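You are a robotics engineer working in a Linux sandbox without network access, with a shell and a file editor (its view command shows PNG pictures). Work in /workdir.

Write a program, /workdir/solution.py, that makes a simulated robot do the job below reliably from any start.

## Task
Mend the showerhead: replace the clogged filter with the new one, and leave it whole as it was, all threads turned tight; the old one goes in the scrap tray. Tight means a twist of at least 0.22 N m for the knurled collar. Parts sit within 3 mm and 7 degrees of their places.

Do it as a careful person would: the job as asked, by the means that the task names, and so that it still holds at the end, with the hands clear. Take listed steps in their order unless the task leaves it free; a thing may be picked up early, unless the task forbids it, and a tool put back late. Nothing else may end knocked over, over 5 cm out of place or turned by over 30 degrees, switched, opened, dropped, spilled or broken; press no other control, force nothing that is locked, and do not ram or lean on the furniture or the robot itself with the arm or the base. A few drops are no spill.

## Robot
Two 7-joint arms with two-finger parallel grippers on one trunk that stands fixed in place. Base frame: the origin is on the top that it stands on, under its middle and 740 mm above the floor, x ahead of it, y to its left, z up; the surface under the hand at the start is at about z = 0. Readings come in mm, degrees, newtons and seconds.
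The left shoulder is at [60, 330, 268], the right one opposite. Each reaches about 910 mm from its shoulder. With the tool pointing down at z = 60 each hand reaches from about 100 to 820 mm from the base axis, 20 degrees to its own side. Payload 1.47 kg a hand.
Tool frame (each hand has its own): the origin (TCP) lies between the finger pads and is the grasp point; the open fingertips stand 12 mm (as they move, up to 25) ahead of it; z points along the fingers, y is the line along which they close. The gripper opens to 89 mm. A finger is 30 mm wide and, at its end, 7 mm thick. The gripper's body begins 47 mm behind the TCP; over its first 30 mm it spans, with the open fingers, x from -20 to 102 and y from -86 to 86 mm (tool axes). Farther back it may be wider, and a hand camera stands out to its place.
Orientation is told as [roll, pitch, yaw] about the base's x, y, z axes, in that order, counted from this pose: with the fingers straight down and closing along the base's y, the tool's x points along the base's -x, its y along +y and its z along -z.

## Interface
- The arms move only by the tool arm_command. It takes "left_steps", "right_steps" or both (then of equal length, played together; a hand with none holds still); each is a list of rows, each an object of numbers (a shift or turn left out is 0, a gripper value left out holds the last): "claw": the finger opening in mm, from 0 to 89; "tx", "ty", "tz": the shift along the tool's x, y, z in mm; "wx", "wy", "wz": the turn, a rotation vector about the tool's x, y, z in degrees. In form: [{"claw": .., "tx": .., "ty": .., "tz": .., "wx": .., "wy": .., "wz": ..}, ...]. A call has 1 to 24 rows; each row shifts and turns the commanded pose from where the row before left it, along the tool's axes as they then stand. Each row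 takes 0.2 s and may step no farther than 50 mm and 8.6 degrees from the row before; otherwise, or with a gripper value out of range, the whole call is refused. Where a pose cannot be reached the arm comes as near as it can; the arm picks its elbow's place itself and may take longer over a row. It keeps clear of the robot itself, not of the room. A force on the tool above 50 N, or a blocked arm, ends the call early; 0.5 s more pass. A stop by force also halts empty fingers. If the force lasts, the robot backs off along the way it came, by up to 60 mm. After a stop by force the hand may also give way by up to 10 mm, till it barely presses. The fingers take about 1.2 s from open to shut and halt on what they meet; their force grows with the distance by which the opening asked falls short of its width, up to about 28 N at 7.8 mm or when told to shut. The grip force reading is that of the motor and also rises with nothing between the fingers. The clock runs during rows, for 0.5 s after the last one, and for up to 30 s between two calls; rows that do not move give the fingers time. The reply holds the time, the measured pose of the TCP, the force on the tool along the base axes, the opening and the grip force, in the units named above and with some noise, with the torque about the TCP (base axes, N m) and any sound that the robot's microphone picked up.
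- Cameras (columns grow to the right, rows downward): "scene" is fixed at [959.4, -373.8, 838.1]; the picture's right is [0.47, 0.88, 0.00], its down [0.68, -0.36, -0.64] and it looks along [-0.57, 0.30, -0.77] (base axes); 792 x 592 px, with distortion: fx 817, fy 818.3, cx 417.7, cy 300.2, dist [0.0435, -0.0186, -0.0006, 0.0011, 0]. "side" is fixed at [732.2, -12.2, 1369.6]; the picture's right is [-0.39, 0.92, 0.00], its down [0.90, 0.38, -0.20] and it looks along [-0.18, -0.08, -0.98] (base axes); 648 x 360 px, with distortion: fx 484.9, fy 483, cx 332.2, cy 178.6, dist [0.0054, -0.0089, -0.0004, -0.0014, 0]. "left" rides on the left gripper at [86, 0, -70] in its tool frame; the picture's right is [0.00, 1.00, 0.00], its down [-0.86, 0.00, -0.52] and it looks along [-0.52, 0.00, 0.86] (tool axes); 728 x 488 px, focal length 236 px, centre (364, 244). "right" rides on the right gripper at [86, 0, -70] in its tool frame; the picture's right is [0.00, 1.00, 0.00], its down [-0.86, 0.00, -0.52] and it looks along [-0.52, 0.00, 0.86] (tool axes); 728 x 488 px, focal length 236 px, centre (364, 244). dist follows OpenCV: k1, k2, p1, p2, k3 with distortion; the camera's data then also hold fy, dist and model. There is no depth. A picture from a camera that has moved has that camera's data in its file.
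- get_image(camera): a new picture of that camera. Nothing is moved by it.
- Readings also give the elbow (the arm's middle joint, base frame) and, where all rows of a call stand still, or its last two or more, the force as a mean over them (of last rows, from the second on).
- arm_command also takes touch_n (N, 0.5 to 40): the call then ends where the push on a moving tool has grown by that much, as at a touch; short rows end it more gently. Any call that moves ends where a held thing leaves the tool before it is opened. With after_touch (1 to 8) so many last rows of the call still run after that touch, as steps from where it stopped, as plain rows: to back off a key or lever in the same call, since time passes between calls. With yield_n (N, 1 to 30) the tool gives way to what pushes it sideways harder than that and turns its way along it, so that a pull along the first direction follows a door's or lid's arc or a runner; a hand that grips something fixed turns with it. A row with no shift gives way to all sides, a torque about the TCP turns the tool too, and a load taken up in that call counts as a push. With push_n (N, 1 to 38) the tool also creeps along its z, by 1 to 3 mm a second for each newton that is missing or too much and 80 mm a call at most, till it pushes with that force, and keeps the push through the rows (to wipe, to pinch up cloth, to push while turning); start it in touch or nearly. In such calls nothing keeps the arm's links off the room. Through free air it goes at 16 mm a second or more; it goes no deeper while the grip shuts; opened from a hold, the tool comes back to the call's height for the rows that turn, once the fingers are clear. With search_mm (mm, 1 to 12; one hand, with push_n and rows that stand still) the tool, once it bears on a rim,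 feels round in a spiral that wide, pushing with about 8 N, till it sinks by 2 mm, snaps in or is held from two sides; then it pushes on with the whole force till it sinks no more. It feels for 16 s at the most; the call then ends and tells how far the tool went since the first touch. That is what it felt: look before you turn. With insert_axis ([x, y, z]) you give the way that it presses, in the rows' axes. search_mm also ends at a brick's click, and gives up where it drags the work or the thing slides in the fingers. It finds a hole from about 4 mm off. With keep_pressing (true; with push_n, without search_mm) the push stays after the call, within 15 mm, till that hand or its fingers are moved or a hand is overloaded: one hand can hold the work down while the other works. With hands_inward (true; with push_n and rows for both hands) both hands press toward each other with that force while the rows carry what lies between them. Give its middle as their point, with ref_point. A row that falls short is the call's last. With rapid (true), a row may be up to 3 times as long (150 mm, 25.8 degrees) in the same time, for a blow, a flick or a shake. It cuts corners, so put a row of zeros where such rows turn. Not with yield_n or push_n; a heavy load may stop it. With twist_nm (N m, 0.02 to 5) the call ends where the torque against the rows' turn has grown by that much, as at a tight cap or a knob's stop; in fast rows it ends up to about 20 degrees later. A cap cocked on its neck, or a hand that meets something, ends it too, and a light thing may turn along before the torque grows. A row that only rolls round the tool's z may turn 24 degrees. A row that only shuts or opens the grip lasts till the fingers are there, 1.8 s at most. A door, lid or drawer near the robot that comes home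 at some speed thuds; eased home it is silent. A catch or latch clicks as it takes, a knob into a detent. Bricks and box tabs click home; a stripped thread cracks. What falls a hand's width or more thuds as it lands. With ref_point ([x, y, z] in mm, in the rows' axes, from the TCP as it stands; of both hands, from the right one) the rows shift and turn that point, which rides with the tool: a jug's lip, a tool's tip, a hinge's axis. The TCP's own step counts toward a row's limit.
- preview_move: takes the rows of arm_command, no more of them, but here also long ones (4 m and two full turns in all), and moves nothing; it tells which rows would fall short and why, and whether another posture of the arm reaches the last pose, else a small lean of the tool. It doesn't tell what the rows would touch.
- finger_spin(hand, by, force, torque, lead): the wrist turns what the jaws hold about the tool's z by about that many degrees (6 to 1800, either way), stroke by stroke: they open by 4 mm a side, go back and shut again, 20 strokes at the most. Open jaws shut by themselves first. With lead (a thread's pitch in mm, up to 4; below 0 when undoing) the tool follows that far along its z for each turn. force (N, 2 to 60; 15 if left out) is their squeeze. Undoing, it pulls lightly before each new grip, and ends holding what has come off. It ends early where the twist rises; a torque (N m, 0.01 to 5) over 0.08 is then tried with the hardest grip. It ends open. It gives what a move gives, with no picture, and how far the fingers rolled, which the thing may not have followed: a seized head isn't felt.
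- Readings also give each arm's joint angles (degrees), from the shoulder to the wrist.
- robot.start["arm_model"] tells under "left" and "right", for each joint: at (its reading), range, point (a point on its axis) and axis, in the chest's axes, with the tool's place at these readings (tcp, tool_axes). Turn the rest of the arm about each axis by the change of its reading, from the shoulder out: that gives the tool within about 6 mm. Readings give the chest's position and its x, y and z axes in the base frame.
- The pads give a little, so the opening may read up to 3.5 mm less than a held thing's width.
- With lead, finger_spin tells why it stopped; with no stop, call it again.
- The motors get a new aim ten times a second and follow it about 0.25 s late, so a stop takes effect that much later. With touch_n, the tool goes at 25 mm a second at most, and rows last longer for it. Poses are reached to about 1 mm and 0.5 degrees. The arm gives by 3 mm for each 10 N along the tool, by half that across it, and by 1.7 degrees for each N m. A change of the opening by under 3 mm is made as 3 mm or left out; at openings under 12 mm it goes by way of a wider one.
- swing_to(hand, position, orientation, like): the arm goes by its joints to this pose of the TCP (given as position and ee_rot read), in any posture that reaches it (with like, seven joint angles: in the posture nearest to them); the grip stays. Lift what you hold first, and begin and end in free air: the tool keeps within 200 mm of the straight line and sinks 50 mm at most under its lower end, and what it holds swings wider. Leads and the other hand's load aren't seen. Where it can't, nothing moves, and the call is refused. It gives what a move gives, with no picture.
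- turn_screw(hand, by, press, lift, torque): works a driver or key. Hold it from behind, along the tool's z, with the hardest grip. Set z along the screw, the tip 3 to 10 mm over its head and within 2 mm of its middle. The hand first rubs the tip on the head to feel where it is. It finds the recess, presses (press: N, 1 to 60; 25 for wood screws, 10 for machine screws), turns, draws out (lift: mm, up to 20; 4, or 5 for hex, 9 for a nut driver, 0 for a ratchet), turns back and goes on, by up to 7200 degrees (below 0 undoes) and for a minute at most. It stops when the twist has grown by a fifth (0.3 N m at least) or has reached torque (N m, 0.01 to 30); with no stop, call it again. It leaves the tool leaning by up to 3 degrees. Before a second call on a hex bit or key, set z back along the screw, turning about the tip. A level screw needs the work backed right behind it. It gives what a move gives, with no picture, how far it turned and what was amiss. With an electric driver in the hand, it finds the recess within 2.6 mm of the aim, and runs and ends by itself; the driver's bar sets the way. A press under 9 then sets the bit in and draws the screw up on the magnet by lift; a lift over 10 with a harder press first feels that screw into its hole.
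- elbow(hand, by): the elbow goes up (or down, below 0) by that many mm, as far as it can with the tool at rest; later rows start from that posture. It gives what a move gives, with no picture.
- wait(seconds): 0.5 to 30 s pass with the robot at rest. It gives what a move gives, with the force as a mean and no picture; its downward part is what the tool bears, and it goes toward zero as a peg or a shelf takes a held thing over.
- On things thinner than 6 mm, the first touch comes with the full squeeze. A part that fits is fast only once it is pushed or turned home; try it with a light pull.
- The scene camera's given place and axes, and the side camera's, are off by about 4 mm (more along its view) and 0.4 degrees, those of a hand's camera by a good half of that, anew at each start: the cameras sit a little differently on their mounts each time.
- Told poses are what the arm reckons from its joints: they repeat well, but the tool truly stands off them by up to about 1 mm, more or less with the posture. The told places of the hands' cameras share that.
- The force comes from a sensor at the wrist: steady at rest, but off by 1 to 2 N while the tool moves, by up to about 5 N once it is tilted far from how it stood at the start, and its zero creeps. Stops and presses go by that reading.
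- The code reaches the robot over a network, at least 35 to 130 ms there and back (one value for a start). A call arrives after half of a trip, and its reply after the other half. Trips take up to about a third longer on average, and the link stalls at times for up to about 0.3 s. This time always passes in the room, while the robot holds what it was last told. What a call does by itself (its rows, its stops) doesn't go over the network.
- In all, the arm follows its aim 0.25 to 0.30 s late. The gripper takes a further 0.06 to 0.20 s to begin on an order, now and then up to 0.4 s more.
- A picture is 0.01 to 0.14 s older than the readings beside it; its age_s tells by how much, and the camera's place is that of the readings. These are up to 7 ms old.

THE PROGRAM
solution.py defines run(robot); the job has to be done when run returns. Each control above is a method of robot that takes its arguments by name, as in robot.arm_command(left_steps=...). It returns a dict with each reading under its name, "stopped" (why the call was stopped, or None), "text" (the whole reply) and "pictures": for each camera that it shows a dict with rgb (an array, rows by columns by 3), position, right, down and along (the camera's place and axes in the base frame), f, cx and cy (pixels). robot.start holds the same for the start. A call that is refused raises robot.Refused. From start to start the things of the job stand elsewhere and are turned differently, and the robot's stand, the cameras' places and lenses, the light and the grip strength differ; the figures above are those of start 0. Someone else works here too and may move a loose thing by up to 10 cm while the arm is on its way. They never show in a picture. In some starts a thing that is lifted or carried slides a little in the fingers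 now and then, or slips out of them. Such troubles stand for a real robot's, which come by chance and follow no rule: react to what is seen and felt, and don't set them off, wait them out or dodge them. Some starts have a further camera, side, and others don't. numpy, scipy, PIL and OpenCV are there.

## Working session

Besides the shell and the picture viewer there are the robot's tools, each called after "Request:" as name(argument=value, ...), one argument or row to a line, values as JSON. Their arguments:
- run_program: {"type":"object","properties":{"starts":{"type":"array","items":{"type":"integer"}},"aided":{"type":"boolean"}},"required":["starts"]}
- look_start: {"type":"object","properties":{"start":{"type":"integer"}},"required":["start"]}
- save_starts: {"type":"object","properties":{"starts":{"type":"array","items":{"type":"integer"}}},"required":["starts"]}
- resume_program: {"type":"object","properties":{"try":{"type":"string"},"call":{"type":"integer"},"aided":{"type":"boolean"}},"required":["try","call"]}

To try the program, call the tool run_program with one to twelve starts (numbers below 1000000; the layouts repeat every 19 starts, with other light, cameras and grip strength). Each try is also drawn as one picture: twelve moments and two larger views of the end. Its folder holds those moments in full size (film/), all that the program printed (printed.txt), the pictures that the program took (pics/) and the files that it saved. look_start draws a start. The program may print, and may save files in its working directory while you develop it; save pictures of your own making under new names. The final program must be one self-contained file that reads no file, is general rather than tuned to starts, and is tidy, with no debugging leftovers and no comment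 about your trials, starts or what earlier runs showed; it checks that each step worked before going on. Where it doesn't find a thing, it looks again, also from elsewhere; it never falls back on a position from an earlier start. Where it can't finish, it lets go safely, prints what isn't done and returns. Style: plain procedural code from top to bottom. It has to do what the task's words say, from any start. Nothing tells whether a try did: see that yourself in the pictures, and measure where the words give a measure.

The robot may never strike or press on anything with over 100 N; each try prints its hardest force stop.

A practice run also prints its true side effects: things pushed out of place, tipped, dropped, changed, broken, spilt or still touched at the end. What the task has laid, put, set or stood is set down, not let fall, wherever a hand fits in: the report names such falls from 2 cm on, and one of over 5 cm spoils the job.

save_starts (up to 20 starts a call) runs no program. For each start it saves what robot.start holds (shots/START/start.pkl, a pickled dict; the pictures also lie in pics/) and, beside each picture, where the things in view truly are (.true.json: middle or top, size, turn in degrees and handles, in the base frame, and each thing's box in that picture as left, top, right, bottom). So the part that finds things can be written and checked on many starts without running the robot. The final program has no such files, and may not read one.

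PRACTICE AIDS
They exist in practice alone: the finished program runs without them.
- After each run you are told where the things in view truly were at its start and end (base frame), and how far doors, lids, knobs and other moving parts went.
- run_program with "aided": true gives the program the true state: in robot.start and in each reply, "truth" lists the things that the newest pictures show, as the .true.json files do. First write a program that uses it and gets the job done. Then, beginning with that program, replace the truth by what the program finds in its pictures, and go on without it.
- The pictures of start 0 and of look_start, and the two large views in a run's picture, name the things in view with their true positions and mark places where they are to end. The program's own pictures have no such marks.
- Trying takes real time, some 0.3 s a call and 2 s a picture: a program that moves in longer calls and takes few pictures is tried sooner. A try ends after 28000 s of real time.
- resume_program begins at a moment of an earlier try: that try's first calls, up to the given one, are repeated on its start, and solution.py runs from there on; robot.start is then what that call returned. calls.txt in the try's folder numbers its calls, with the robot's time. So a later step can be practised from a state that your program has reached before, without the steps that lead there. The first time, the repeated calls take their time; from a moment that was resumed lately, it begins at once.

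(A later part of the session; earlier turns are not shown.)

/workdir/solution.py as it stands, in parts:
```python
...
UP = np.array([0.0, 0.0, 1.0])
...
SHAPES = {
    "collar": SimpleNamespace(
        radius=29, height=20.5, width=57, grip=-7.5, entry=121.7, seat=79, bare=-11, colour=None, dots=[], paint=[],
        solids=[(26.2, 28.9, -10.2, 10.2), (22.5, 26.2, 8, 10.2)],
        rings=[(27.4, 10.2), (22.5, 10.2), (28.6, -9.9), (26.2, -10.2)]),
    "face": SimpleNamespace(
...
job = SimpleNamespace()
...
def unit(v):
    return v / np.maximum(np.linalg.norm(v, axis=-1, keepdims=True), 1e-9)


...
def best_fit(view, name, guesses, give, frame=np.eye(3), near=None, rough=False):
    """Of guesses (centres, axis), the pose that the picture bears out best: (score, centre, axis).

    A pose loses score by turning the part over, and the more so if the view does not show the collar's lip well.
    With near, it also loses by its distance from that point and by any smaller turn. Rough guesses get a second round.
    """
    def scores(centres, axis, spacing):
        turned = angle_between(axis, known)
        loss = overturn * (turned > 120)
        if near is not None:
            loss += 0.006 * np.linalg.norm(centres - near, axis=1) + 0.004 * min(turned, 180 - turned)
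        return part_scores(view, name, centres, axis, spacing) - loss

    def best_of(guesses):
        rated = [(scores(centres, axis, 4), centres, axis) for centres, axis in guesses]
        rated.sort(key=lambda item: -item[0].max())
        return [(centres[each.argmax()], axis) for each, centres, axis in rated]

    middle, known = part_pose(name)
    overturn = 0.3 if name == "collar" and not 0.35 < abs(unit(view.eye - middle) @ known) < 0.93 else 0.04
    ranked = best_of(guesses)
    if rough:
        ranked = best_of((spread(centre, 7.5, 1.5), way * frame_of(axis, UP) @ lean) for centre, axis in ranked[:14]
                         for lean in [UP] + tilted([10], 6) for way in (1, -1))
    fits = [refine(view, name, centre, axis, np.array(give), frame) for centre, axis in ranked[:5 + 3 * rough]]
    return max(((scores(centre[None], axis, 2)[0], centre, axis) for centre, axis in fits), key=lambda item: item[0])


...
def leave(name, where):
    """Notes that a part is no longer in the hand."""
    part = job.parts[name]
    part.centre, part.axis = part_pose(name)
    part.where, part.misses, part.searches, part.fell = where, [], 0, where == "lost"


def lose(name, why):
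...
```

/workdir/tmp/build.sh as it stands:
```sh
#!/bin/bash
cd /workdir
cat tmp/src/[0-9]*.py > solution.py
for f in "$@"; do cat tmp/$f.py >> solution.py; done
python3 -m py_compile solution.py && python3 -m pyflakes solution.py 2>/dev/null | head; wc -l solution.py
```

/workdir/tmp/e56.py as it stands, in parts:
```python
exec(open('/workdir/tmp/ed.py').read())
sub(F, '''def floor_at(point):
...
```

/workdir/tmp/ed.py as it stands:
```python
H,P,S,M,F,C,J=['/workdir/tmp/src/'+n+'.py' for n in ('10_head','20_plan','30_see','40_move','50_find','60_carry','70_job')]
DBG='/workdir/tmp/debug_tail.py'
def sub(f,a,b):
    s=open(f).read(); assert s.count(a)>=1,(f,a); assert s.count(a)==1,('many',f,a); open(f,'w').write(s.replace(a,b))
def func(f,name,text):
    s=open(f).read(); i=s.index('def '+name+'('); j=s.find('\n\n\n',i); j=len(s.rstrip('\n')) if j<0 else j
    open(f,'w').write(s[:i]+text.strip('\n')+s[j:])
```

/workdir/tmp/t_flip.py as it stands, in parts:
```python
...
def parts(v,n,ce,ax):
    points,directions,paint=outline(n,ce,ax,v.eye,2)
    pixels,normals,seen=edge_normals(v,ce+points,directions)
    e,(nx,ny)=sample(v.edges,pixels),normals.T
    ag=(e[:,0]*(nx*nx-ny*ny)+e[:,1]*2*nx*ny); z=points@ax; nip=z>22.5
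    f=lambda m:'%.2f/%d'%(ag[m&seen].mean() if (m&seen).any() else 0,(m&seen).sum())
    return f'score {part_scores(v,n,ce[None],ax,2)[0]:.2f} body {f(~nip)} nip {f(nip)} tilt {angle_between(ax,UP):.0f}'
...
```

```bash
cd /workdir; cat tmp/src/60_carry.py
```

```text
# ---------------------------------------------------------------- picking up and putting down

def grip_width(name):
    """A part's width between the pads: across its axis, or along it if it is taken by its ends."""
    return SHAPES[name].height if job.parts[name].by_ends else SHAPES[name].width


def opening_for(name):
    return grip_width(name) + 19


def squared_up(name, axis):
    """A part's axis, in the tool's axes, as the shut jaws set it."""
    return unit(axis * ([0, 1, 0] if job.parts[name].by_ends else [1, 0, 1]))


def way_down_costs(hand, poses, name, where, width=None):
    """What speaks against going straight down to each pose with the jaws open for a part, and not astride the tray."""
    width = width or opening_for(name)
    above = raised(poses, np.maximum(clear_height(poses) - lowest_finger(poses, width), 75))
    costs = np.maximum(pose_costs(hand, poses, width, (name, where)), pose_costs(hand, above, width))
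    for side in (1, -1):
        tips = poses[:, :3] + tool_axes(poses) @ [0, side * width / 2, fingertip(width)]
        costs[over_tray(tips) != (where == "tray")] = BLOCKED
    for pose in job.unreached[hand]:
        alike = np.exp(-(wrapped(poses[:, 5] - pose[5]) / 60) ** 2 - ((poses[:, 4] - pose[4]) / 15) ** 2)
        costs += (np.linalg.norm((poses - pose)[:, :2], axis=1) < 60) * (5 + 15 * alike)
    whim = job.doubt * (1 + np.cos(np.radians(poses[:, 5] + 7 * poses[:, 4] + 97 * job.doubt)))
    return costs + abs(poses[:, 4]) / 6 + whim


def grasp_poses(name, pitches, yaws):
    """Poses in which the jaws take a part; one that leans or lies decides the yaw."""
    part, width = job.parts[name], grip_width(name)
    if abs(part.axis[2]) < 0.97:
        yaws = yaws + wrapped(2 * (bearing(part.axis) + 90 * part.by_ends - yaws)) / 2
    poses = poses_at(part.centre, pitches, yaws)
    standing = abs(part.axis[2]) > 0.7
    corner = -15 * np.clip(poses[:, 4] / 45, -1, 1) * standing
    anchor = np.c_[corner, 0 * corner, 0 * corner + fingertip(width) - (0 if standing else 9)]
    poses[:, :3] -= (tool_axes(poses) @ anchor[..., None])[..., 0]
    lowest, floor = lowest_finger(poses, width), part.centre[2] - support(name, part.axis)
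    poses[:, 2] += np.maximum(part.centre[2] + SHAPES[name].grip if standing else lowest, floor + 1) - lowest
    return poses


def setting_poses(name, centre, axis, floors, pitch, yaws):
    """Poses in which a part, held at (centre, axis) in the tool's axes, just reaches points of a floor."""
    poses = poses_at(np.repeat(floors, len(yaws), axis=0), pitch, np.tile(yaws, len(floors)))
    axes = tool_axes(poses)
    poses[:, :3] += support(name, axes[0] @ axis) * UP - axes @ centre
    return poses


def upright_pitch(axis):
    """The pitch at which a part whose axis lies so in the tool's axes stands upright."""
    return np.degrees(np.arctan2(axis[0], -axis[2]))


def room_at(places, name):
    """How much free mat there is for a part around each place."""
    taken = (height_map(3, (name,)) > 0) | (job.inside < 40) | (grown(job.mat.astype(np.uint8), 8) == 0)
    return CELL * map_at(cv2.distanceTransform(1 - taken.astype(np.uint8), cv2.DIST_L2, 5), places)


def free_spots(name, next_hand):
    """Free places on the mat near the showerhead that a hand reaches well, and what speaks against each."""
    places = spread(job.head, 360, 24)
    room = room_at(places, name)
    away = np.linalg.norm(places - job.head, axis=1)
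    reach = np.linalg.norm((places - SHOULDER[next_hand])[:, :2], axis=1)
    costs = away / 50 + np.clip(75 - room, 0, None) / 6 + np.clip(abs(reach - 460) - 180, 0, None) / 5
    costs[(room < 45) | (away < 115)] = BLOCKED
    for spoiled in job.spoiled:
        costs[np.linalg.norm((places - spoiled)[:, :2], axis=1) < 70] = BLOCKED
    best = np.argsort(costs)[:30]
    return places[best], costs[best]


def choose_setting(name, hand, centre, axis, goal, yaw):
    """Where and how best to put down a held part: at its goal or, to take it anew, on the table. (cost, where, pose)"""
    upright, yaws = upright_pitch(axis), yaw + np.arange(-180, 180, 20)
    options = []
    if goal == "head" and hand == job.hand and abs(upright) < 32:
        options.append((0, "head", upright, [seat_of(name) - SHAPES[name].height / 2 * UP], [0]))
    if goal == "tray":
        floors = job.tray * [1, 1, 0] + TRAY_FLOOR * UP + np.outer([0, -20, 20], heading(job.tray[2]))
        for pitch in (upright, 0, -20, -40, 20, 40):
            toppling = np.interp(abs(wrapped(pitch - upright)), (0, 35, 60, 90, 180), (0, 12, 13, 10, 30))
            if -50 < pitch < 68:
                options.append((toppling, "tray", pitch, floors, [0, 3, 3]))
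    for tilt, regrasps in ((0, 0), (90, 1), (-90, 1), (180, 2)):
        if -50 < wrapped(upright + tilt) < 68:
            options.append((60 * (regrasps + (goal != "table")), "table", wrapped(upright + tilt), None, None))
    if job.parts[name].by_ends:
        upright, options = 0, [(0, "table", 0, None, None)]
    best = (BLOCKED, None, None)
    for penalty, where, pitch, floors, floor_costs in sorted(options, key=lambda option: option[0]):
        if penalty >= best[0]:
            break
        if where == "table":
            floors, floor_costs = free_spots(name, OTHER[hand] if goal == "tray" else job.hand)
        poses = setting_poses(name, centre, axis, floors, pitch, yaws)
        poses[:, 2] += np.maximum(floors[0][2] + 0.5 - lowest_finger(poses, grip_width(name)), 0)
        costs = way_down_costs(hand, poses, name, where)
        costs += penalty + np.repeat(floor_costs, len(yaws)) + abs(poses[:, 5] - yaw) / 40
        tilt, middles = wrapped(pitch - upright), np.repeat(floors, len(yaws), axis=0) + 40 * UP
        if where == "table" and 45 < abs(tilt) < 135:
            again = [poses_at(middles, lean, poses[:, 5] + 180 * (lean * tilt < 0)) for lean in (45, -35)]
            costs += np.minimum(*(way_down_costs(hand, grasps, name, where) for grasps in again)).clip(0, 100)
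        if costs.min() < best[0]:
            best = costs.min(), where, poses[costs.argmin()]
    return best


def choose_grasp(name, goal, hands):
    """The grasp from which a part best gets on toward its goal: (cost, hand, pose)."""
    part, options = job.parts[name], []
    for hand in hands:
        for pitch in (0, 15, -15, 30, -30, 45, -40, 55):
            poses = grasp_poses(name, pitch, part.yaw + np.arange(-180, 180, 15))
            costs = way_down_costs(hand, poses, name, part.where) + 2 * (hand != job.hand)
            edge_on = abs(tool_axes(poses) @ unit(job.mount[hand][0] - 15 * UP) @ part.axis) < 0.4
            costs += abs(wrapped(poses[:, 5] - part.yaw)) / 40 + 12 * edge_on * ("filter" not in name)
            costs += 8 * screened(name, hand, raised(poses, 65))
            sides = np.sign(np.round(heading(poses[:, 5]) @ part.axis / 0.4))
            for side in np.unique(sides):
                i = np.argmin(costs + BLOCKED * (sides != side))
                options.append((costs[i], hand, poses[i]))
    best = (BLOCKED, None, None)
    for cost, hand, pose in sorted(options, key=lambda option: option[0]):
        if cost >= best[0]:
            break
        axes = tool_axes(pose)
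        cost += choose_setting(name, hand, (part.centre - pose[:3]) @ axes, part.axis @ axes, goal, pose[5])[0]
        if cost < best[0]:
            best = cost, hand, pose
    return best


def confirm(name, hand, reach):
    """Measures a part anew, and raises Trouble if it lies too differently for the grasp that was chosen.

    After some tries it no longer minds which end is which: that shows for sure once the part stands.
    """
    part = job.parts[name]
    centre, axis = part.centre, part.axis
    sight(name, hand, reach)
    turned = angle_between(part.axis, axis)
    if np.linalg.norm(part.centre - centre) > 15 or turned > 25 and (turned < 155 or job.doubt < 1):
        raise Trouble(f"the {name} lies otherwise than was thought")


def loose_grips(name, opening):
    """Poses of any yaw and pitch in which jaws of this opening just go around a part and get some hold of it."""
    part, points = job.parts[name], body_points(name, job.parts[name].axis)
    yaws, pitches, along = job.dice.uniform((0, -55, -1), (360, 75, 1), (2000, 3)).T
    along *= np.maximum((heading(yaws) @ points.T).max(1) - 10, 0)
    poses = poses_at(part.centre + along[:, None] * heading(yaws), pitches, yaws)
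    corner = np.c_[-15 * np.clip(pitches / 45, -1, 1), 0 * yaws, 0 * yaws + fingertip(opening)]
    poses[:, :3] -= (tool_axes(poses) @ corner[..., None])[..., 0]
    poses[:, 2] += part.centre[2] + max(-7, points[:, 2].min() + 1) - lowest_finger(poses, opening)
    return poses[abs(opening - 16 - np.ptp(heading(yaws + 90) @ points.T, axis=1)) < 7]


def choose_slide(name):
    """How best to slide a part toward more room: (hand, opening, first pose, last pose), or None."""
    part, options = job.parts[name], [(BLOCKED / 2, None)]
    ways = np.vstack([ring(30), ring(60), ring(100)])[:, None] * np.linspace(0, 1, 4)[:, None]
    room = room_at(part.centre + ways, name)
    gains = np.minimum(room[:, -1], 90) - room[0, 0]
    useful = (gains > 5) & (room.min(1) >= min(room[0, 0], SHAPES[name].radius))
    for hand, opening in product(SHOULDER, (48, 60, 72, 84)):
        poses = loose_grips(name, opening)
        if len(poses) and useful.any():
            poses = poses[np.argsort(way_down_costs(hand, poses, name, part.where, opening))[:12]]
            paths = poses[:, None, None] + np.pad(ways[useful], ((0, 0), (0, 0), (0, 3)))
            costs = way_down_costs(hand, paths.reshape(-1, 6), name, part.where, opening).reshape(paths.shape[:-1])
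            costs = costs.max(-1) - gains[useful] / 3
            path = paths[np.unravel_index(costs.argmin(), costs.shape)]
            options.append((costs.min(), (hand, opening, path[0], path[-1])))
    return min(options, key=lambda option: option[0])[1]


def pull_out(name):
    """Slides a part that cannot be taken where it lies out into the open. False if that does not work."""
    part, shape, slide = job.parts[name], SHAPES[name], choose_slide(name)
    if slide is None:
        return False
    hand, opening, pose, end = slide
    set_jaws(hand, opening)
    travel(hand, raised(pose, max(clear_height(pose) - lowest_finger(pose, opening), 40)), pose)
    if move(hand, pose, step=5, touch_n=5):
        move(hand, raised(job.aim[hand], 1))
    gripped = set_jaws(hand, 0) > min(shape.width, shape.height) - 6
    if gripped:
        move(hand, raised(job.aim[hand], 3), raised(end, 3), end, step=5, touch_n=10)
        part.centre = part.centre + (job.aim[hand] - pose)[:3]
    set_jaws(hand, opening)
    rise(hand)
    if gripped:
        inspect(name, 0.3)
    return gripped


def pick(name, goal):
    """Takes a part: looks at it from above, goes down around it, looks again, shuts the jaws and lifts it.

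    A part that lies where the hand has no room across it is taken by its ends, only to be laid somewhere else.
    """
    part = job.parts[name]
    part.by_ends = False
    _, hand, pose = choose_grasp(name, goal, [job.hand] if part.where == "head" else SHOULDER)
    if hand is None and abs(part.axis[2]) < 0.4:
        part.by_ends = True
        _, hand, pose = choose_grasp(name, goal, SHOULDER)
    opening = opening_for(name)
    if hand is None:
        map_table([look(camera) for camera in job.cameras])
        map_obstacles()
        part.fell &= part.where != "tray"
        if part.misses and part.where != "head" and pull_out(name):
            raise Trouble(f"the {name} lay too cramped to be taken")
        lose(name, "cannot be taken where it seems to be")
    set_jaws(hand, opening)
    travel(hand, raised(pose, max(clear_height(pose) - lowest_finger(pose, opening), 40)), pose)
    confirm(name, hand, 24)
    for _ in range(3):
        pose = grasp_poses(name, pose[4], pose[5:])[0]
        if job.aim[hand][2] > pose[2] + 20:
            move(hand, raised(pose, job.aim[hand][2] - pose[2]))
        if move(hand, pose, step=5, touch_n=5):
            if job.aim[hand][2] > pose[2] + 3:
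                raise Trouble(f"the fingers met something on the way to the {name}")
            move(hand, raised(job.aim[hand], 1))
        if part.where != "head":
            confirm(name, hand, 8)
        if np.linalg.norm((grasp_poses(name, pose[4], pose[5:])[0] - tool_pose(hand))[:2]) < 2.5:
            break
    else:
        raise Trouble(f"the {name} does not stay between the jaws")
    pose = tool_pose(hand)
    centre, axis = (part.centre - pose[:3]) @ tool_axes(pose), part.axis @ tool_axes(pose)
    width = set_jaws(hand, 0)
    if not -4 < width - grip_width(name) < 7:
        set_jaws(hand, opening)
        lose(name, "was not between the jaws")
    part.where, part.hand, part.width, part.yaw = "hand", hand, width, pose[5]
    part.centre, part.axis = centre * [1, 0, 1], squared_up(name, axis)
    rise(hand)


def let_go(name, where):
    """Opens the jaws, looks whether the part has stayed, and takes the hand up."""
    part = job.parts[name]
    leave(name, where)
    part.yaw = job.aim[part.hand][5]
    set_jaws(part.hand, opening_for(name))
    sight(name, part.hand, 24)
    rise(part.hand)


def hover(name, pose, offsets=((0, 0),)):
    """Takes a held part to a clear height over a pose, at the first of some offsets (ahead, up) that has room."""
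    part = job.parts[name]
    bottom = pose[2] + (tool_axes(pose) @ part.centre)[2] - support(name, tool_axes(pose) @ part.axis)
    above = raised(pose, clear_height(pose) - min(bottom, lowest_finger(pose, part.width)))
    poses = np.array([above + np.r_[ahead * heading(pose[5]) + up * UP, 0, 0, 0] for ahead, up in offsets])
    travel(part.hand, poses[np.argmin(pose_costs(part.hand, poses, part.width) + 3 * np.arange(len(poses)))], pose)


def set_down(name, where, pose):
    """Lowers a held part onto the table or into the tray until it touches, if the place is as it was thought to be."""
    part = job.parts[name]
    hand, centre, axis = part.hand, part.centre, part.axis
    floor = (pose[:3] + tool_axes(pose) @ centre) * [1, 1, 0] + (where == "tray") * TRAY_FLOOR * UP
    hover(name, pose)
    view = close_look(hand, name)
    check_grip(name, view)
    if where == "tray":
        tray = find_tray([view], job.tray, 144)
        if tray is None:
            tray = find_tray([view] + [look(camera) for camera in job.cameras if camera not in SHOULDER], job.tray, 144)
        if tray is not None and np.linalg.norm((tray - job.tray)[:2]) > 12:
            job.tray = tray
            raise Trouble("the scrap tray is not where it was expected")
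    else:
        hide_things(view, None)
        pixels, seen = in_sight(view, spread(floor, 32, 4))
        if ((sample(colour_map(view, "mat"), pixels) < 0.15) & seen).mean() > 0.15:
            job.spoiled.append(floor)
            raise Trouble("something lies on the place")
    if np.linalg.norm(part.centre - centre) > 4 or angle_between(part.axis, axis) > 5:
        raise Trouble(f"the {name} has slid in the fingers")
    move(hand, raised(pose, 25), step=20)
    move(hand, raised(pose, -10), step=2.5, touch_n=4)
    if job.aim[hand][2] > pose[2] + 12:
        job.spoiled.append(floor)
        raise Trouble(f"the {name} met something on the way down")
    let_go(name, where)


def insert(name, pose):
    """Lowers a held part into the showerhead, centred on the part below it, until it is felt to sit or to be caught."""
    part, hand, shape = job.parts[name], job.hand, SHAPES[name]
    below, seat = (None, *STACK)[STACK.index(name)], seat_of(name)[2]
    for shift in np.outer([0, 0, 2, -2], heading(pose[5])):
        hover(name, pose, ((45, 0), (25, 30), (0, 70)))
        if not check_grip(name, close_look(hand, name)):
            break
        if abs(upright_pitch(part.axis) - pose[4]) > 8:
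            raise Trouble(f"the {name} has turned in the fingers")
        if below:
            sight(below, hand, 0)
            if not has_arrived(below, "head"):
                raise Trouble(f"the {below} does not sit in its place")
        mouth = job.parts[below].centre if below else job.head
        floors = [place * [1, 1, 0] + shift + (z - shape.height / 2) * UP
                  for place, z in ((mouth, shape.entry + 5), (job.head, seat - 4))]
        above, home = setting_poses(name, part.centre, part.axis, floors, upright_pitch(part.axis), pose[5:])
        move(hand, raised(above, max(job.aim[hand][2] - above[2], 0)), above, step=10)
        move(hand, raised(above, -12), home, step=2, touch_n=5)
        if part_pose(name)[0][2] < seat + 2.5 or move(hand, raised(job.aim[hand], 10), step=2, touch_n=15):
            return let_go(name, "head")
        rise(hand)
    bring(name, "table")
    raise Trouble(f"the {name} did not go in")


def has_arrived(name, goal):
    """Whether a part is at its goal. One that fell into the tray is still to be set down there, if a hand fits in."""
    part = job.parts[name]
    if part.where == goal == "head":
        return np.linalg.norm(part.centre - seat_of(name)) < 3.5 and angle_between(part.axis, UP) < 7
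    return part.where == goal and not (goal == "tray" and part.fell)


def bring(name, goal):
    """Gets a part to the "table", the "tray" or the "head", by way of the table if it must be taken anew."""
    part = job.parts[name]
    for other in set(map(held_by, SHOULDER)) - {None, name}:
        bring(other, "table")
    for _ in range(5):
        if part.where == "lost":
            search(name)
        if has_arrived(name, goal):
            return
        if name == "collar" and part.where == "head" and part.centre[2] < THREAD_START + 9:
            unscrew()
        elif part.where != "hand":
            pick(name, goal)
        _, where, pose = choose_setting(name, part.hand, part.centre, part.axis, goal, part.yaw)
        if where is None:
            raise Trouble(f"there is no room to put down the {name}")
        if where == "head":
            insert(name, pose)
        else:
            set_down(name, where, pose)
    raise Trouble(f"the {name} does not get to the {goal}")
```

```bash
cd /workdir; cat tmp/src/70_job.py
```

```text
# ---------------------------------------------------------------- the collar's thread

def turning_pose(yaw, lower=0.0):
    shape = SHAPES["collar"]
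    return poses_at(job.head + (job.collar_height + shape.grip + fingertip(shape.width) - lower) * UP, 0, yaw)[0]


def choose_hand():
    """Picks the hand that works at the showerhead, and the yaws between which it has room to turn the collar."""
    yaws, options = np.arange(0, 360, 10), []
    for hand in SHOULDER:
        job.hand = hand
        poses = np.array([turning_pose(yaw) for yaw in yaws])
        above = np.maximum(*(pose_costs(hand, raised(poses, z), 76, ("head",)) for z in (27, 65)))
        costs = np.maximum(pose_costs(hand, poses, STROKE_OPENING, ("head",)), above)
        errands = sum(min(choose_grasp(name, goal, hands)[0], 80)
                      for name, goal, hands in (("old filter", "tray", [hand]), ("new filter", "head", SHOULDER)))
        cramped = job.wall is not None and job.wall[3] - SHOULDER[hand] @ job.wall[:3] < 200
        costs += abs(wrapped(yaws - bearing(SHOULDER[hand] - job.head))) / 200 + 2 * cramped
        for stroke, penalty in ((120, 0), (90, 4), (60, 10), (40, 20)):
            for i, yaw in enumerate(yaws):
                window = np.roll(costs, -i)[:stroke // 10 + 1]
                options.append((window.max() + window.mean() + penalty + errands / 5, hand, yaw, stroke, above))
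    cost, job.hand, yaw, stroke, above = min(options, key=lambda option: option[0])
    if cost >= BLOCKED:
        look_toward(job.hand, job.head)
        look_around()
        map_obstacles()
        raise Trouble("neither hand has room to turn the collar")
    job.yaws = np.array([yaw, yaw + stroke], float)
    job.view_yaws = [end + way * 10 * np.cumprod(above[(int(end) // 10 + way * np.arange(1, 7)) % 36] < 2.5).sum()
                     for end, way in zip(job.yaws, (-1, 1))]
    for part in job.parts.values():
        part.yaw = job.yaws.mean()


def reach_collar(yaw):
    pose = turning_pose(yaw)
    set_jaws(job.hand, STROKE_OPENING)
    travel(job.hand, raised(pose, 55), pose)
    if move(job.hand, pose, step=5, touch_n=6):
        raise Trouble("the fingers met something on the way to the collar")


def grip_collar(yaw):
    """Opens the jaws around the collar, turns them to a yaw and shuts them. Gives the twist read while open."""
    move(job.hand, turning_pose(yaw), claw=STROKE_OPENING)
    rest = job.reading[job.hand + "_torque"][2]
    if abs(set_jaws(job.hand, 0) - SHAPES["collar"].width) > 4:
        lose("collar", "was not between the jaws")
    return rest


def unscrew():
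    """Undoes the collar stroke by stroke until a light pull lifts it, and keeps it in the hand."""
    (low, high), hand, collar = job.yaws, job.hand, job.parts["collar"]
    rise_per_stroke = THREAD_PITCH * (high - low) / 360
    reach_collar(low)
    for _ in range(int(2600 / (high - low))):
        grip_collar(low)
        job.collar_height = min(job.collar_height + rise_per_stroke, THREAD_START)
        move(hand, turning_pose(high))
        if job.collar_height > THREAD_START - 1 and not move(hand, turning_pose(high, -10), step=2, touch_n=5):
            shape = SHAPES["collar"]
            collar.where, collar.hand, collar.width, collar.yaw, collar.by_ends = "hand", hand, shape.width, high, False
            collar.centre, collar.axis = (fingertip(shape.width) + shape.grip) * UP, -UP
            job.collar_height = THREAD_START
            return rise(hand)
    raise Trouble("the collar does not come off")


def screw_on():
    """Turns the collar down until the twist rises, then tightens it in small steps, reading the twist after each."""
    (low, high), hand = job.yaws, job.hand
    reach_collar(high)
    for _ in range(int(1900 / (high - low))):
        grip_collar(high)
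        end = turning_pose(low, 1 + THREAD_PITCH * (high - low) / 360)
        stopped = move(hand, turning_pose(high, 1), end, twist_nm=0.28)
        descent = THREAD_PITCH * wrapped(high - job.aim[hand][5]) / 360
        job.collar_height = max(job.collar_height - descent, SHAPES["collar"].seat)
        job.parts["collar"].centre = seat_of("collar")
        if stopped:
            break
    rest, twists = grip_collar(high), [0, 0]
    for yaw in np.arange(high - 3, low, -3):
        move(hand, turning_pose(yaw))
        twists.append(abs(job.reading[hand + "_torque"][2] - rest))
        if min(twists[-2:]) > TIGHT:
            break
    set_jaws(hand, STROKE_OPENING)
    rise(hand)
    return sorted(twists)[-2]


def collar_is_down():
    """Whether the collar has made all the turns of its thread, or else is seen where it sat at first."""
    seat = SHAPES["collar"].seat
    places = job.head + np.outer(np.arange(seat - 3, THREAD_START + 3, 0.5), UP)
    score, centre, _ = best_fit(close_look(job.hand, "collar"), "collar", [(places, UP)], (0.5, 0.5, 3, 1, 1, 1))
    return job.collar_height < seat + 1 or score > 0.35 and centre[2] < seat + 2


def put_together():
    """Puts the parts in from the bottom up and tightens the collar. Those above a part that is amiss go aside first."""
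    for i, name in enumerate(STACK):
        if not has_arrived(name, "head"):
            for upper in STACK[:i:-1]:
                if job.parts[upper].where == "head":
                    bring(upper, "table")
            bring(name, "head")
    twist = screw_on()
    if twist < 0.3 or not collar_is_down():
        unscrew()
        raise Trouble("the collar did not get tight on its seat")
    print(f"The collar is tightened with {twist:.2f} N m.")


# ---------------------------------------------------------------- the job

def discard():
    """Gets the clogged filter into the tray. If it is lost on the way and does not show, that is put off."""
    part = job.parts["old filter"]
    try:
        bring("old filter", "tray")
    except GiveUp:
        if part.where != "lost":
            raise
        part.searches = 0


def check_tray():
    """Makes sure that the clogged filter is in the scrap tray, which may have been moved since."""
    tray = find_tray(look_around(), job.tray, 144)
    if job.parts["old filter"].where == "tray" and tray is not None and np.linalg.norm((tray - job.tray)[:2]) > 25:
        job.tray = tray
        lose("old filter", "may have been moved with the scrap tray")
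    bring("old filter", "tray")


def begin(robot, start):
    vars(job).clear()
    job.robot, job.reading, job.dice, job.doubt = robot, dict(start), np.random.default_rng(0), 0
    job.hand = job.head = job.tray = job.leaflet = job.wall = None
    job.collar_height = SHAPES["collar"].seat
    job.parts = {name: SimpleNamespace(where="head", centre=None, axis=UP, yaw=0, by_ends=False, fell=False, misses=[],
                                       searches=0) for name in SHAPES}
    job.parts["new filter"].where = "lost"
    job.cells, job.mat, job.spoiled = cell_centres(), np.zeros((CELLS, CELLS), bool), []
    job.cameras, job.aim, job.mount, job.unreached = list(start["pictures"]), {}, {}, {"left": [], "right": []}
    for hand in SHOULDER:
        pose, picture = tool_pose(hand), start["pictures"][hand]
        axes = np.array([picture["right"], picture["down"], picture["along"]])
        job.mount[hand] = (picture["position"] - pose[:3]) @ tool_axes(pose), axes @ tool_axes(pose)
        job.aim[hand] = pose


def get_clear():
    """Opens empty jaws that are shut on something, and takes both hands up from the parts."""
    for hand in SHOULDER:
        if not held_by(hand) and job.reading[hand + "_finger_force"] > 8 and job.reading[hand + "_width"] > 4:
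            set_jaws(hand, min(job.reading[hand + "_width"] + 12, 89))
        if job.head is not None:
            rise(hand)


def persist(tries, step, *arguments):
    """Does a step, and after any trouble gets clear and does it again, each time less bound to its first choices."""
    for attempt in range(tries):
        job.doubt = attempt / 2
        try:
            if attempt:
                get_clear()
            return step(*arguments)
        except Trouble as trouble:
            print(f"Trouble: {trouble}.")
            reason = trouble
    raise GiveUp(reason)


def withdraw():
    """Sets down what a hand still holds, and takes both hands high up."""
    for hand in SHOULDER:
        name = held_by(hand)
        try:
            if name:
                persist(3, bring, name, "table")
        except GiveUp:
            if held_by(hand):
                leave(name, "lost")
                move(hand, raised(job.aim[hand], -job.aim[hand][2]), step=5, touch_n=4)
                set_jaws(hand, opening_for(name))
    persist(3, get_clear)
    for hand in SHOULDER:
        if job.aim[hand][2] < 280:
            look_toward(hand, job.head)


def run(robot):
    begin(robot, robot.start)
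    steps = [("finding the showerhead and the tray", 1, survey, robot.start),
             ("finding the new filter", 3, search, "new filter"),
             ("choosing a hand", 4, choose_hand),
             ("measuring the showerhead", 3, calibrate),
             ("taking the collar off", 15, bring, "collar", "table"),
             ("taking the spray face off", 15, bring, "face", "table"),
             ("taking the diffuser disc off", 15, bring, "disc", "table"),
             ("taking the clogged filter out", 15, discard),
             ("putting the showerhead together with the new filter", 30, put_together),
             ("getting the clogged filter into the scrap tray", 10, check_tray)]
    try:
        while steps:
            persist(*steps[0][1:])
            steps.pop(0)
    except Exception as reason:
        print(f"Stopped: {reason}. Not done: {'; '.join(step[0] for step in steps)}.")
    try:
        withdraw()
    except Exception as reason:
        print(f"The hands are not clear: {reason}.")
    if not steps:
        print("The new filter is in, the showerhead is whole and tight, and the clogged filter is in the scrap tray.")
```

```bash
cd /workdir; python - <<'EOF'
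exec(open('/workdir/tmp/ed.py').read())
sub(S, '''    A pose loses score by turning the part over, and the more so if the view does not show the collar's lip well.
''', '''    A pose loses score by turning the part over; the collar loses more, unless it has fallen and its lip shows well.
''')
sub(S, '''    overturn = 0.3 if name == "collar" and not 0.35 < abs(unit(view.eye - middle) @ known) < 0.93 else 0.04
''', '''    lip_shows = 0.35 < abs(unit(view.eye - middle) @ known) < 0.93
    overturn = 0.3 if name == "collar" and not (job.parts[name].ever_fell and lip_shows) else 0.04
''')
sub(M, '''    part.where, part.misses, part.searches, part.fell = where, [], 0, where == "lost"
''', '''    part.where, part.misses, part.searches, part.fell = where, [], 0, where == "lost"
    part.ever_fell |= part.fell
''')
sub(J, '''    job.parts = {name: SimpleNamespace(where="head", centre=None, axis=UP, yaw=0, by_ends=False, fell=False, misses=[],
                                       searches=0) for name in SHAPES}
''', '''    job.parts = {name: SimpleNamespace(where="head", centre=None, axis=UP, yaw=0, by_ends=False, fell=False,
                                       ever_fell=False, misses=[], searches=0) for name in SHAPES}
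''')
EOF
tmp/build.sh; awk 'length>120' solution.py; python tmp/t_621.py 2>&1 | grep -e "->"; ls shots | wc -l; df -h /workdir | tail -1
```

```text
1832 solution.py
  -> [ 351.8 -233.8   10.3] [0.   0.01 1.  ]
  -> [ 352.2 -236.3   10.3] [-0.  0.  1.]
  -> [ 353.2 -235.9   10.3] [ 0.01 -0.    1.  ]
  -> [ 644.7 -313.    10.3] [-0.    0.01  1.  ]
  -> [ 645.3 -315.    10.5] [-0.01 -0.01  1.  ]
  -> [ 403.5 -170.1   10.3] [0.01 0.01 1.  ]
75
/dev/vda        252G   12G   70G  15% /
```

Request:
save_starts(
  starts=[1000,1001,1002,1003,1004,1005,1006,1007,1008,1009,1010,1011,1012,1013,1014,1015,1016,1017,1018,1019],
)

```text
shots/1000: start.pkl, pics/000_scene.true.json, pics/000_right.true.json, pics/000_left.true.json, pics/000_side.true.json
shots/1001: start.pkl, pics/000_scene.true.json, pics/000_right.true.json, pics/000_left.true.json, pics/000_side.true.json
shots/1002: start.pkl, pics/000_scene.true.json, pics/000_right.true.json, pics/000_left.true.json, pics/000_side.true.json
shots/1003: start.pkl, pics/000_scene.true.json, pics/000_right.true.json, pics/000_left.true.json, pics/000_side.true.json
shots/1004: start.pkl, pics/000_scene.true.json, pics/000_right.true.json, pics/000_left.true.json, pics/000_side.true.json
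shots/1005: start.pkl, pics/000_scene.true.json, pics/000_right.true.json, pics/000_left.true.json, pics/000_side.true.json
shots/1006: start.pkl, pics/000_scene.true.json, pics/000_right.true.json, pics/000_left.true.json, pics/000_side.true.json
shots/1007: start.pkl, pics/000_scene.true.json, pics/000_right.true.json, pics/000_left.true.json, pics/000_side.true.json
shots/1008: start.pkl, pics/000_scene.true.json, pics/000_right.true.json, pics/000_left.true.json, pics/000_side.true.json
shots/1009: start.pkl, pics/000_scene.true.json, pics/000_right.true.json, pics/000_left.true.json, pics/000_side.true.json
shots/1010: start.pkl, pics/000_scene.true.json, pics/000_right.true.json, pics/000_left.true.json, pics/000_side.true.json
shots/1011: start.pkl, pics/000_scene.true.json, pics/000_right.true.json, pics/000_left.true.json, pics/000_side.true.json
shots/1012: start.pkl, pics/000_scene.true.json, pics/000_right.true.json, pics/000_left.true.json, pics/000_side.true.json
shots/1013: start.pkl, pics/000_scene.true.json, pics/000_right.true.json, pics/000_left.true.json, pics/000_side.true.json
shots/1014: start.pkl, pics/000_scene.true.json, pics/000_right.true.json, pics/000_left.true.json, pics/000_side.true.json
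shots/1015: start.pkl, pics/000_scene.true.json, pics/000_right.true.json, pics/000_left.true.json, pics/000_side.true.json
shots/1016: start.pkl, pics/000_scene.true.json, pics/000_right.true.json, pics/000_left.true.json, pics/000_side.true.json
shots/1017: start.pkl, pics/000_scene.true.json, pics/000_right.true.json, pics/000_left.true.json, pics/000_side.true.json
shots/1018: start.pkl, pics/000_scene.true.json, pics/000_right.true.json, pics/000_left.true.json, pics/000_side.true.json
shots/1019: start.pkl, pics/000_scene.true.json, pics/000_right.true.json, pics/000_left.true.json, pics/000_side.true.json
```

```bash
cd /workdir; ls shots/1000 shots/1000/pics; cat tmp/t_tray.py | head -60
```

```text
shots/1000:
pics
start.pkl

shots/1000/pics:
000_left.json
000_left.png
000_left.true.json
000_right.json
000_right.png
000_right.true.json
000_scene.json
000_scene.png
000_scene.true.json
000_side.json
000_side.png
000_side.true.json
import sys, json, glob, os, re, importlib.util, numpy as np, cv2
from PIL import Image
from scipy.spatial.transform import Rotation
spec = importlib.util.spec_from_file_location("sol", sys.argv[1] if len(sys.argv) > 1 else "/workdir/solution.py")
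S = importlib.util.module_from_spec(spec); spec.loader.exec_module(S)
job = S.job
def pic(path):
    p = json.load(open(path + ".json")); p["rgb"] = np.array(Image.open(path + ".png").convert("RGB")); return p
AX = np.array([[0, 1, 0], [-0.857, 0, -0.515], [-0.515, 0, 0.857]])
def reading(hand, p, width):
    axes = np.array([p["right"], p["down"], p["along"]]); tool = axes.T @ AX
    U, _, V = np.linalg.svd(tool); tool = U @ V
    tcp = np.array(p["position"]) - tool @ np.array([86, 0, -70])
    rot = Rotation.from_matrix(tool @ S.TOOL_DOWN).as_euler("xyz", degrees=True)
    return {hand + "_position": tcp, hand + "_ee_rot": rot, hand + "_width": width}
def setup(d):
    st = {"pictures": {}}
    for f in sorted(glob.glob(d + "/pics/000_*.png")):
        c = f[:-4].split("_")[-1]; st["pictures"][c] = pic(f[:-4])
        if c in S.SHOULDER: st.update(reading(c, st["pictures"][c], 89))
    S.begin(None, st)
    first = [S.make_view(c, p) for c, p in st["pictures"].items()]
    S.map_table(first); job.head = S.find_head(first); job.leaflet = S.find_leaflet(first)
    return first
def sets(d):
    """Triples hand picture + fixed cameras taken right after it (the look before setting down in the tray)."""
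    names = [os.path.basename(f)[:-4] for f in sorted(glob.glob(d + "/pics/*.png"))]
    out = []
    for i, n in enumerate(names):
        k, c = n.split("_")
        if c in S.SHOULDER and 60 < int(k) and i + 1 < len(names) and names[i + 1] == f"{int(k) + 1:03d}_scene":
            nxt = names[i + 2] if i + 2 < len(names) else ""
            if nxt == f"{int(k) + 2:03d}_side": out.append([n, names[i + 1], nxt])
            elif not nxt.startswith(f"{int(k) + 2:03d}"): out.append([n, names[i + 1]])
    return names, out
def views_of(d, names, s):
    for hand in S.SHOULDER:
        last = [n for n in names if n.endswith(hand) and n <= s[0] + "z"][-1]
        job.reading.update(reading(hand, pic(f"{d}/pics/{last}"), 35 if last == s[0] else 89))
    hand = s[0].split("_")[1]
    for name in S.SHAPES: job.parts[name].where = "gone"
    p = job.parts["old filter"]; p.where, p.hand, p.centre, p.axis = "hand", hand, (S.fingertip(35) + 9) * S.UP, -S.UP
    return [S.make_view(n.split("_")[1], pic(f"{d}/pics/{n}"), "old filter" if n == s[0] else None) for n in s]
if __name__ == "__main__":
    d = "/workdir/runs/061_start409"
    first = setup(d); print("first", S.find_tray(first))
    names, ss = sets(d); ims = []
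    for s in ss:
        v = views_of(d, names, s)
        print(s, S.find_tray(v, np.array([649, -135]), 144), "hand only", S.find_tray(v[:1], np.array([649, -135]), 144), "fixed only", S.find_tray(v[1:], np.array([649, -135]), 144))
        ims.append(np.hstack([cv2.resize(S.colour_map(x, "red") * 255 * (1 - 0.6 * (x.nearness > 0)) + 40 * (x.nearness > 0), (520, 350)) for x in v]))
        px = S.project(v[0], np.array([[649., -135, 4], [665, -150, 4], [665, -110, 4]]))[0]
        print("   chroma", S.sample(v[0].chroma, px).round(2).tolist())
    Image.fromarray(np.vstack(ims).clip(0, 255).astype(np.uint8)).save("/workdir/tmp/tray409b.png")
```

Request:
save_starts(
  starts=[1020,1021,1022,1023,1024,1025,1026,1027,1028,1029,1030,1031,1032,1033,1034,1035,1036,1037,1038,1039],
)

```text
shots/1020: start.pkl, pics/000_scene.true.json, pics/000_right.true.json, pics/000_left.true.json, pics/000_side.true.json
shots/1021: start.pkl, pics/000_scene.true.json, pics/000_right.true.json, pics/000_left.true.json, pics/000_side.true.json
shots/1022: start.pkl, pics/000_scene.true.json, pics/000_right.true.json, pics/000_left.true.json, pics/000_side.true.json
shots/1023: start.pkl, pics/000_scene.true.json, pics/000_right.true.json, pics/000_left.true.json, pics/000_side.true.json
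shots/1024: start.pkl, pics/000_scene.true.json, pics/000_right.true.json, pics/000_left.true.json, pics/000_side.true.json
shots/1025: start.pkl, pics/000_scene.true.json, pics/000_right.true.json, pics/000_left.true.json, pics/000_side.true.json
shots/1026: start.pkl, pics/000_scene.true.json, pics/000_right.true.json, pics/000_left.true.json, pics/000_side.true.json
shots/1027: start.pkl, pics/000_scene.true.json, pics/000_right.true.json, pics/000_left.true.json, pics/000_side.true.json
shots/1028: start.pkl, pics/000_scene.true.json, pics/000_right.true.json, pics/000_left.true.json, pics/000_side.true.json
shots/1029: start.pkl, pics/000_scene.true.json, pics/000_right.true.json, pics/000_left.true.json, pics/000_side.true.json
shots/1030: start.pkl, pics/000_scene.true.json, pics/000_right.true.json, pics/000_left.true.json, pics/000_side.true.json
shots/1031: start.pkl, pics/000_scene.true.json, pics/000_right.true.json, pics/000_left.true.json, pics/000_side.true.json
shots/1032: start.pkl, pics/000_scene.true.json, pics/000_right.true.json, pics/000_left.true.json, pics/000_side.true.json
shots/1033: start.pkl, pics/000_scene.true.json, pics/000_right.true.json, pics/000_left.true.json, pics/000_side.true.json
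shots/1034: start.pkl, pics/000_scene.true.json, pics/000_right.true.json, pics/000_left.true.json, pics/000_side.true.json
shots/1035: start.pkl, pics/000_scene.true.json, pics/000_right.true.json, pics/000_left.true.json, pics/000_side.true.json
shots/1036: start.pkl, pics/000_scene.true.json, pics/000_right.true.json, pics/000_left.true.json, pics/000_side.true.json
shots/1037: start.pkl, pics/000_scene.true.json, pics/000_right.true.json, pics/000_left.true.json, pics/000_side.true.json
shots/1038: start.pkl, pics/000_scene.true.json, pics/000_right.true.json, pics/000_left.true.json, pics/000_side.true.json
shots/1039: start.pkl, pics/000_scene.true.json, pics/000_right.true.json, pics/000_left.true.json, pics/000_side.true.json
```

Request:
save_starts(
  starts=[1040,1041,1042,1043,1044,1045,1046,1047,1048,1049,1050,1051,1052,1053,1054,1055,1056,1057,1058,1059],
)

```text
shots/1040: start.pkl, pics/000_scene.true.json, pics/000_right.true.json, pics/000_left.true.json, pics/000_side.true.json
shots/1041: start.pkl, pics/000_scene.true.json, pics/000_right.true.json, pics/000_left.true.json, pics/000_side.true.json
shots/1042: start.pkl, pics/000_scene.true.json, pics/000_right.true.json, pics/000_left.true.json, pics/000_side.true.json
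shots/1043: start.pkl, pics/000_scene.true.json, pics/000_right.true.json, pics/000_left.true.json, pics/000_side.true.json
shots/1044: start.pkl, pics/000_scene.true.json, pics/000_right.true.json, pics/000_left.true.json, pics/000_side.true.json
shots/1045: start.pkl, pics/000_scene.true.json, pics/000_right.true.json, pics/000_left.true.json, pics/000_side.true.json
shots/1046: start.pkl, pics/000_scene.true.json, pics/000_right.true.json, pics/000_left.true.json, pics/000_side.true.json
shots/1047: start.pkl, pics/000_scene.true.json, pics/000_right.true.json, pics/000_left.true.json, pics/000_side.true.json
shots/1048: start.pkl, pics/000_scene.true.json, pics/000_right.true.json, pics/000_left.true.json, pics/000_side.true.json
shots/1049: start.pkl, pics/000_scene.true.json, pics/000_right.true.json, pics/000_left.true.json, pics/000_side.true.json
shots/1050: start.pkl, pics/000_scene.true.json, pics/000_right.true.json, pics/000_left.true.json, pics/000_side.true.json
shots/1051: start.pkl, pics/000_scene.true.json, pics/000_right.true.json, pics/000_left.true.json, pics/000_side.true.json
shots/1052: start.pkl, pics/000_scene.true.json, pics/000_right.true.json, pics/000_left.true.json, pics/000_side.true.json
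shots/1053: start.pkl, pics/000_scene.true.json, pics/000_right.true.json, pics/000_left.true.json, pics/000_side.true.json
shots/1054: start.pkl, pics/000_scene.true.json, pics/000_right.true.json, pics/000_left.true.json, pics/000_side.true.json
shots/1055: start.pkl, pics/000_scene.true.json, pics/000_right.true.json, pics/000_left.true.json, pics/000_side.true.json
shots/1056: start.pkl, pics/000_scene.true.json, pics/000_right.true.json, pics/000_left.true.json, pics/000_side.true.json
shots/1057: start.pkl, pics/000_scene.true.json, pics/000_right.true.json, pics/000_left.true.json, pics/000_side.true.json
shots/1058: start.pkl, pics/000_scene.true.json, pics/000_right.true.json, pics/000_left.true.json, pics/000_side.true.json
shots/1059: start.pkl, pics/000_scene.true.json, pics/000_right.true.json, pics/000_left.true.json, pics/000_side.true.json
```

Request:
save_starts(
  starts=[1060,1061,1062,1063,1064,1065,1066,1067,1068,1069,1070,1071,1072,1073,1074,1075,1076,1077,1078,1079],
)

```text
shots/1060: start.pkl, pics/000_scene.true.json, pics/000_right.true.json, pics/000_left.true.json, pics/000_side.true.json
shots/1061: start.pkl, pics/000_scene.true.json, pics/000_right.true.json, pics/000_left.true.json, pics/000_side.true.json
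shots/1062: start.pkl, pics/000_scene.true.json, pics/000_right.true.json, pics/000_left.true.json, pics/000_side.true.json
shots/1063: start.pkl, pics/000_scene.true.json, pics/000_right.true.json, pics/000_left.true.json, pics/000_side.true.json
shots/1064: start.pkl, pics/000_scene.true.json, pics/000_right.true.json, pics/000_left.true.json, pics/000_side.true.json
shots/1065: start.pkl, pics/000_scene.true.json, pics/000_right.true.json, pics/000_left.true.json, pics/000_side.true.json
shots/1066: start.pkl, pics/000_scene.true.json, pics/000_right.true.json, pics/000_left.true.json, pics/000_side.true.json
shots/1067: start.pkl, pics/000_scene.true.json, pics/000_right.true.json, pics/000_left.true.json, pics/000_side.true.json
shots/1068: start.pkl, pics/000_scene.true.json, pics/000_right.true.json, pics/000_left.true.json, pics/000_side.true.json
shots/1069: start.pkl, pics/000_scene.true.json, pics/000_right.true.json, pics/000_left.true.json, pics/000_side.true.json
shots/1070: start.pkl, pics/000_scene.true.json, pics/000_right.true.json, pics/000_left.true.json, pics/000_side.true.json
shots/1071: start.pkl, pics/000_scene.true.json, pics/000_right.true.json, pics/000_left.true.json, pics/000_side.true.json
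shots/1072: start.pkl, pics/000_scene.true.json, pics/000_right.true.json, pics/000_left.true.json, pics/000_side.true.json
shots/1073: start.pkl, pics/000_scene.true.json, pics/000_right.true.json, pics/000_left.true.json, pics/000_side.true.json
shots/1074: start.pkl, pics/000_scene.true.json, pics/000_right.true.json, pics/000_left.true.json, pics/000_side.true.json
shots/1075: start.pkl, pics/000_scene.true.json, pics/000_right.true.json, pics/000_left.true.json, pics/000_side.true.json
shots/1076: start.pkl, pics/000_scene.true.json, pics/000_right.true.json, pics/000_left.true.json, pics/000_side.true.json
shots/1077: start.pkl, pics/000_scene.true.json, pics/000_right.true.json, pics/000_left.true.json, pics/000_side.true.json
shots/1078: start.pkl, pics/000_scene.true.json, pics/000_right.true.json, pics/000_left.true.json, pics/000_side.true.json
shots/1079: start.pkl, pics/000_scene.true.json, pics/000_right.true.json, pics/000_left.true.json, pics/000_side.true.json
```

Request:
save_starts(
  starts=[1080,1081,1082,1083,1084,1085,1086,1087,1088,1089,1090,1091,1092,1093,1094,1095,1096,1097,1098,1099],
)

```text
shots/1080: start.pkl, pics/000_scene.true.json, pics/000_right.true.json, pics/000_left.true.json, pics/000_side.true.json
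shots/1081: start.pkl, pics/000_scene.true.json, pics/000_right.true.json, pics/000_left.true.json, pics/000_side.true.json
shots/1082: start.pkl, pics/000_scene.true.json, pics/000_right.true.json, pics/000_left.true.json, pics/000_side.true.json
shots/1083: start.pkl, pics/000_scene.true.json, pics/000_right.true.json, pics/000_left.true.json, pics/000_side.true.json
shots/1084: start.pkl, pics/000_scene.true.json, pics/000_right.true.json, pics/000_left.true.json, pics/000_side.true.json
shots/1085: start.pkl, pics/000_scene.true.json, pics/000_right.true.json, pics/000_left.true.json, pics/000_side.true.json
shots/1086: start.pkl, pics/000_scene.true.json, pics/000_right.true.json, pics/000_left.true.json, pics/000_side.true.json
shots/1087: start.pkl, pics/000_scene.true.json, pics/000_right.true.json, pics/000_left.true.json, pics/000_side.true.json
shots/1088: start.pkl, pics/000_scene.true.json, pics/000_right.true.json, pics/000_left.true.json, pics/000_side.true.json
shots/1089: start.pkl, pics/000_scene.true.json, pics/000_right.true.json, pics/000_left.true.json, pics/000_side.true.json
shots/1090: start.pkl, pics/000_scene.true.json, pics/000_right.true.json, pics/000_left.true.json, pics/000_side.true.json
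shots/1091: start.pkl, pics/000_scene.true.json, pics/000_right.true.json, pics/000_left.true.json, pics/000_side.true.json
shots/1092: start.pkl, pics/000_scene.true.json, pics/000_right.true.json, pics/000_left.true.json, pics/000_side.true.json
shots/1093: start.pkl, pics/000_scene.true.json, pics/000_right.true.json, pics/000_left.true.json, pics/000_side.true.json
shots/1094: start.pkl, pics/000_scene.true.json, pics/000_right.true.json, pics/000_left.true.json, pics/000_side.true.json
shots/1095: start.pkl, pics/000_scene.true.json, pics/000_right.true.json, pics/000_left.true.json, pics/000_side.true.json
shots/1096: start.pkl, pics/000_scene.true.json, pics/000_right.true.json, pics/000_left.true.json, pics/000_side.true.json
shots/1097: start.pkl, pics/000_scene.true.json, pics/000_right.true.json, pics/000_left.true.json, pics/000_side.true.json
shots/1098: start.pkl, pics/000_scene.true.json, pics/000_right.true.json, pics/000_left.true.json, pics/000_side.true.json
shots/1099: start.pkl, pics/000_scene.true.json, pics/000_right.true.json, pics/000_left.true.json, pics/000_side.true.json
```

Request:
save_starts(
  starts=[1100,1101,1102,1103,1104,1105,1106,1107,1108,1109,1110,1111,1112,1113,1114,1115,1116,1117,1118,1119],
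)

```text
shots/1100: start.pkl, pics/000_scene.true.json, pics/000_right.true.json, pics/000_left.true.json, pics/000_side.true.json
shots/1101: start.pkl, pics/000_scene.true.json, pics/000_right.true.json, pics/000_left.true.json, pics/000_side.true.json
shots/1102: start.pkl, pics/000_scene.true.json, pics/000_right.true.json, pics/000_left.true.json, pics/000_side.true.json
shots/1103: start.pkl, pics/000_scene.true.json, pics/000_right.true.json, pics/000_left.true.json, pics/000_side.true.json
shots/1104: start.pkl, pics/000_scene.true.json, pics/000_right.true.json, pics/000_left.true.json, pics/000_side.true.json
shots/1105: start.pkl, pics/000_scene.true.json, pics/000_right.true.json, pics/000_left.true.json, pics/000_side.true.json
shots/1106: start.pkl, pics/000_scene.true.json, pics/000_right.true.json, pics/000_left.true.json, pics/000_side.true.json
shots/1107: start.pkl, pics/000_scene.true.json, pics/000_right.true.json, pics/000_left.true.json, pics/000_side.true.json
shots/1108: start.pkl, pics/000_scene.true.json, pics/000_right.true.json, pics/000_left.true.json, pics/000_side.true.json
shots/1109: start.pkl, pics/000_scene.true.json, pics/000_right.true.json, pics/000_left.true.json, pics/000_side.true.json
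shots/1110: start.pkl, pics/000_scene.true.json, pics/000_right.true.json, pics/000_left.true.json, pics/000_side.true.json
shots/1111: start.pkl, pics/000_scene.true.json, pics/000_right.true.json, pics/000_left.true.json, pics/000_side.true.json
shots/1112: start.pkl, pics/000_scene.true.json, pics/000_right.true.json, pics/000_left.true.json, pics/000_side.true.json
shots/1113: start.pkl, pics/000_scene.true.json, pics/000_right.true.json, pics/000_left.true.json, pics/000_side.true.json
shots/1114: start.pkl, pics/000_scene.true.json, pics/000_right.true.json, pics/000_left.true.json, pics/000_side.true.json
shots/1115: start.pkl, pics/000_scene.true.json, pics/000_right.true.json, pics/000_left.true.json, pics/000_side.true.json
shots/1116: start.pkl, pics/000_scene.true.json, pics/000_right.true.json, pics/000_left.true.json, pics/000_side.true.json
shots/1117: start.pkl, pics/000_scene.true.json, pics/000_right.true.json, pics/000_left.true.json, pics/000_side.true.json
shots/1118: start.pkl, pics/000_scene.true.json, pics/000_right.true.json, pics/000_left.true.json, pics/000_side.true.json
shots/1119: start.pkl, pics/000_scene.true.json, pics/000_right.true.json, pics/000_left.true.json, pics/000_side.true.json
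```

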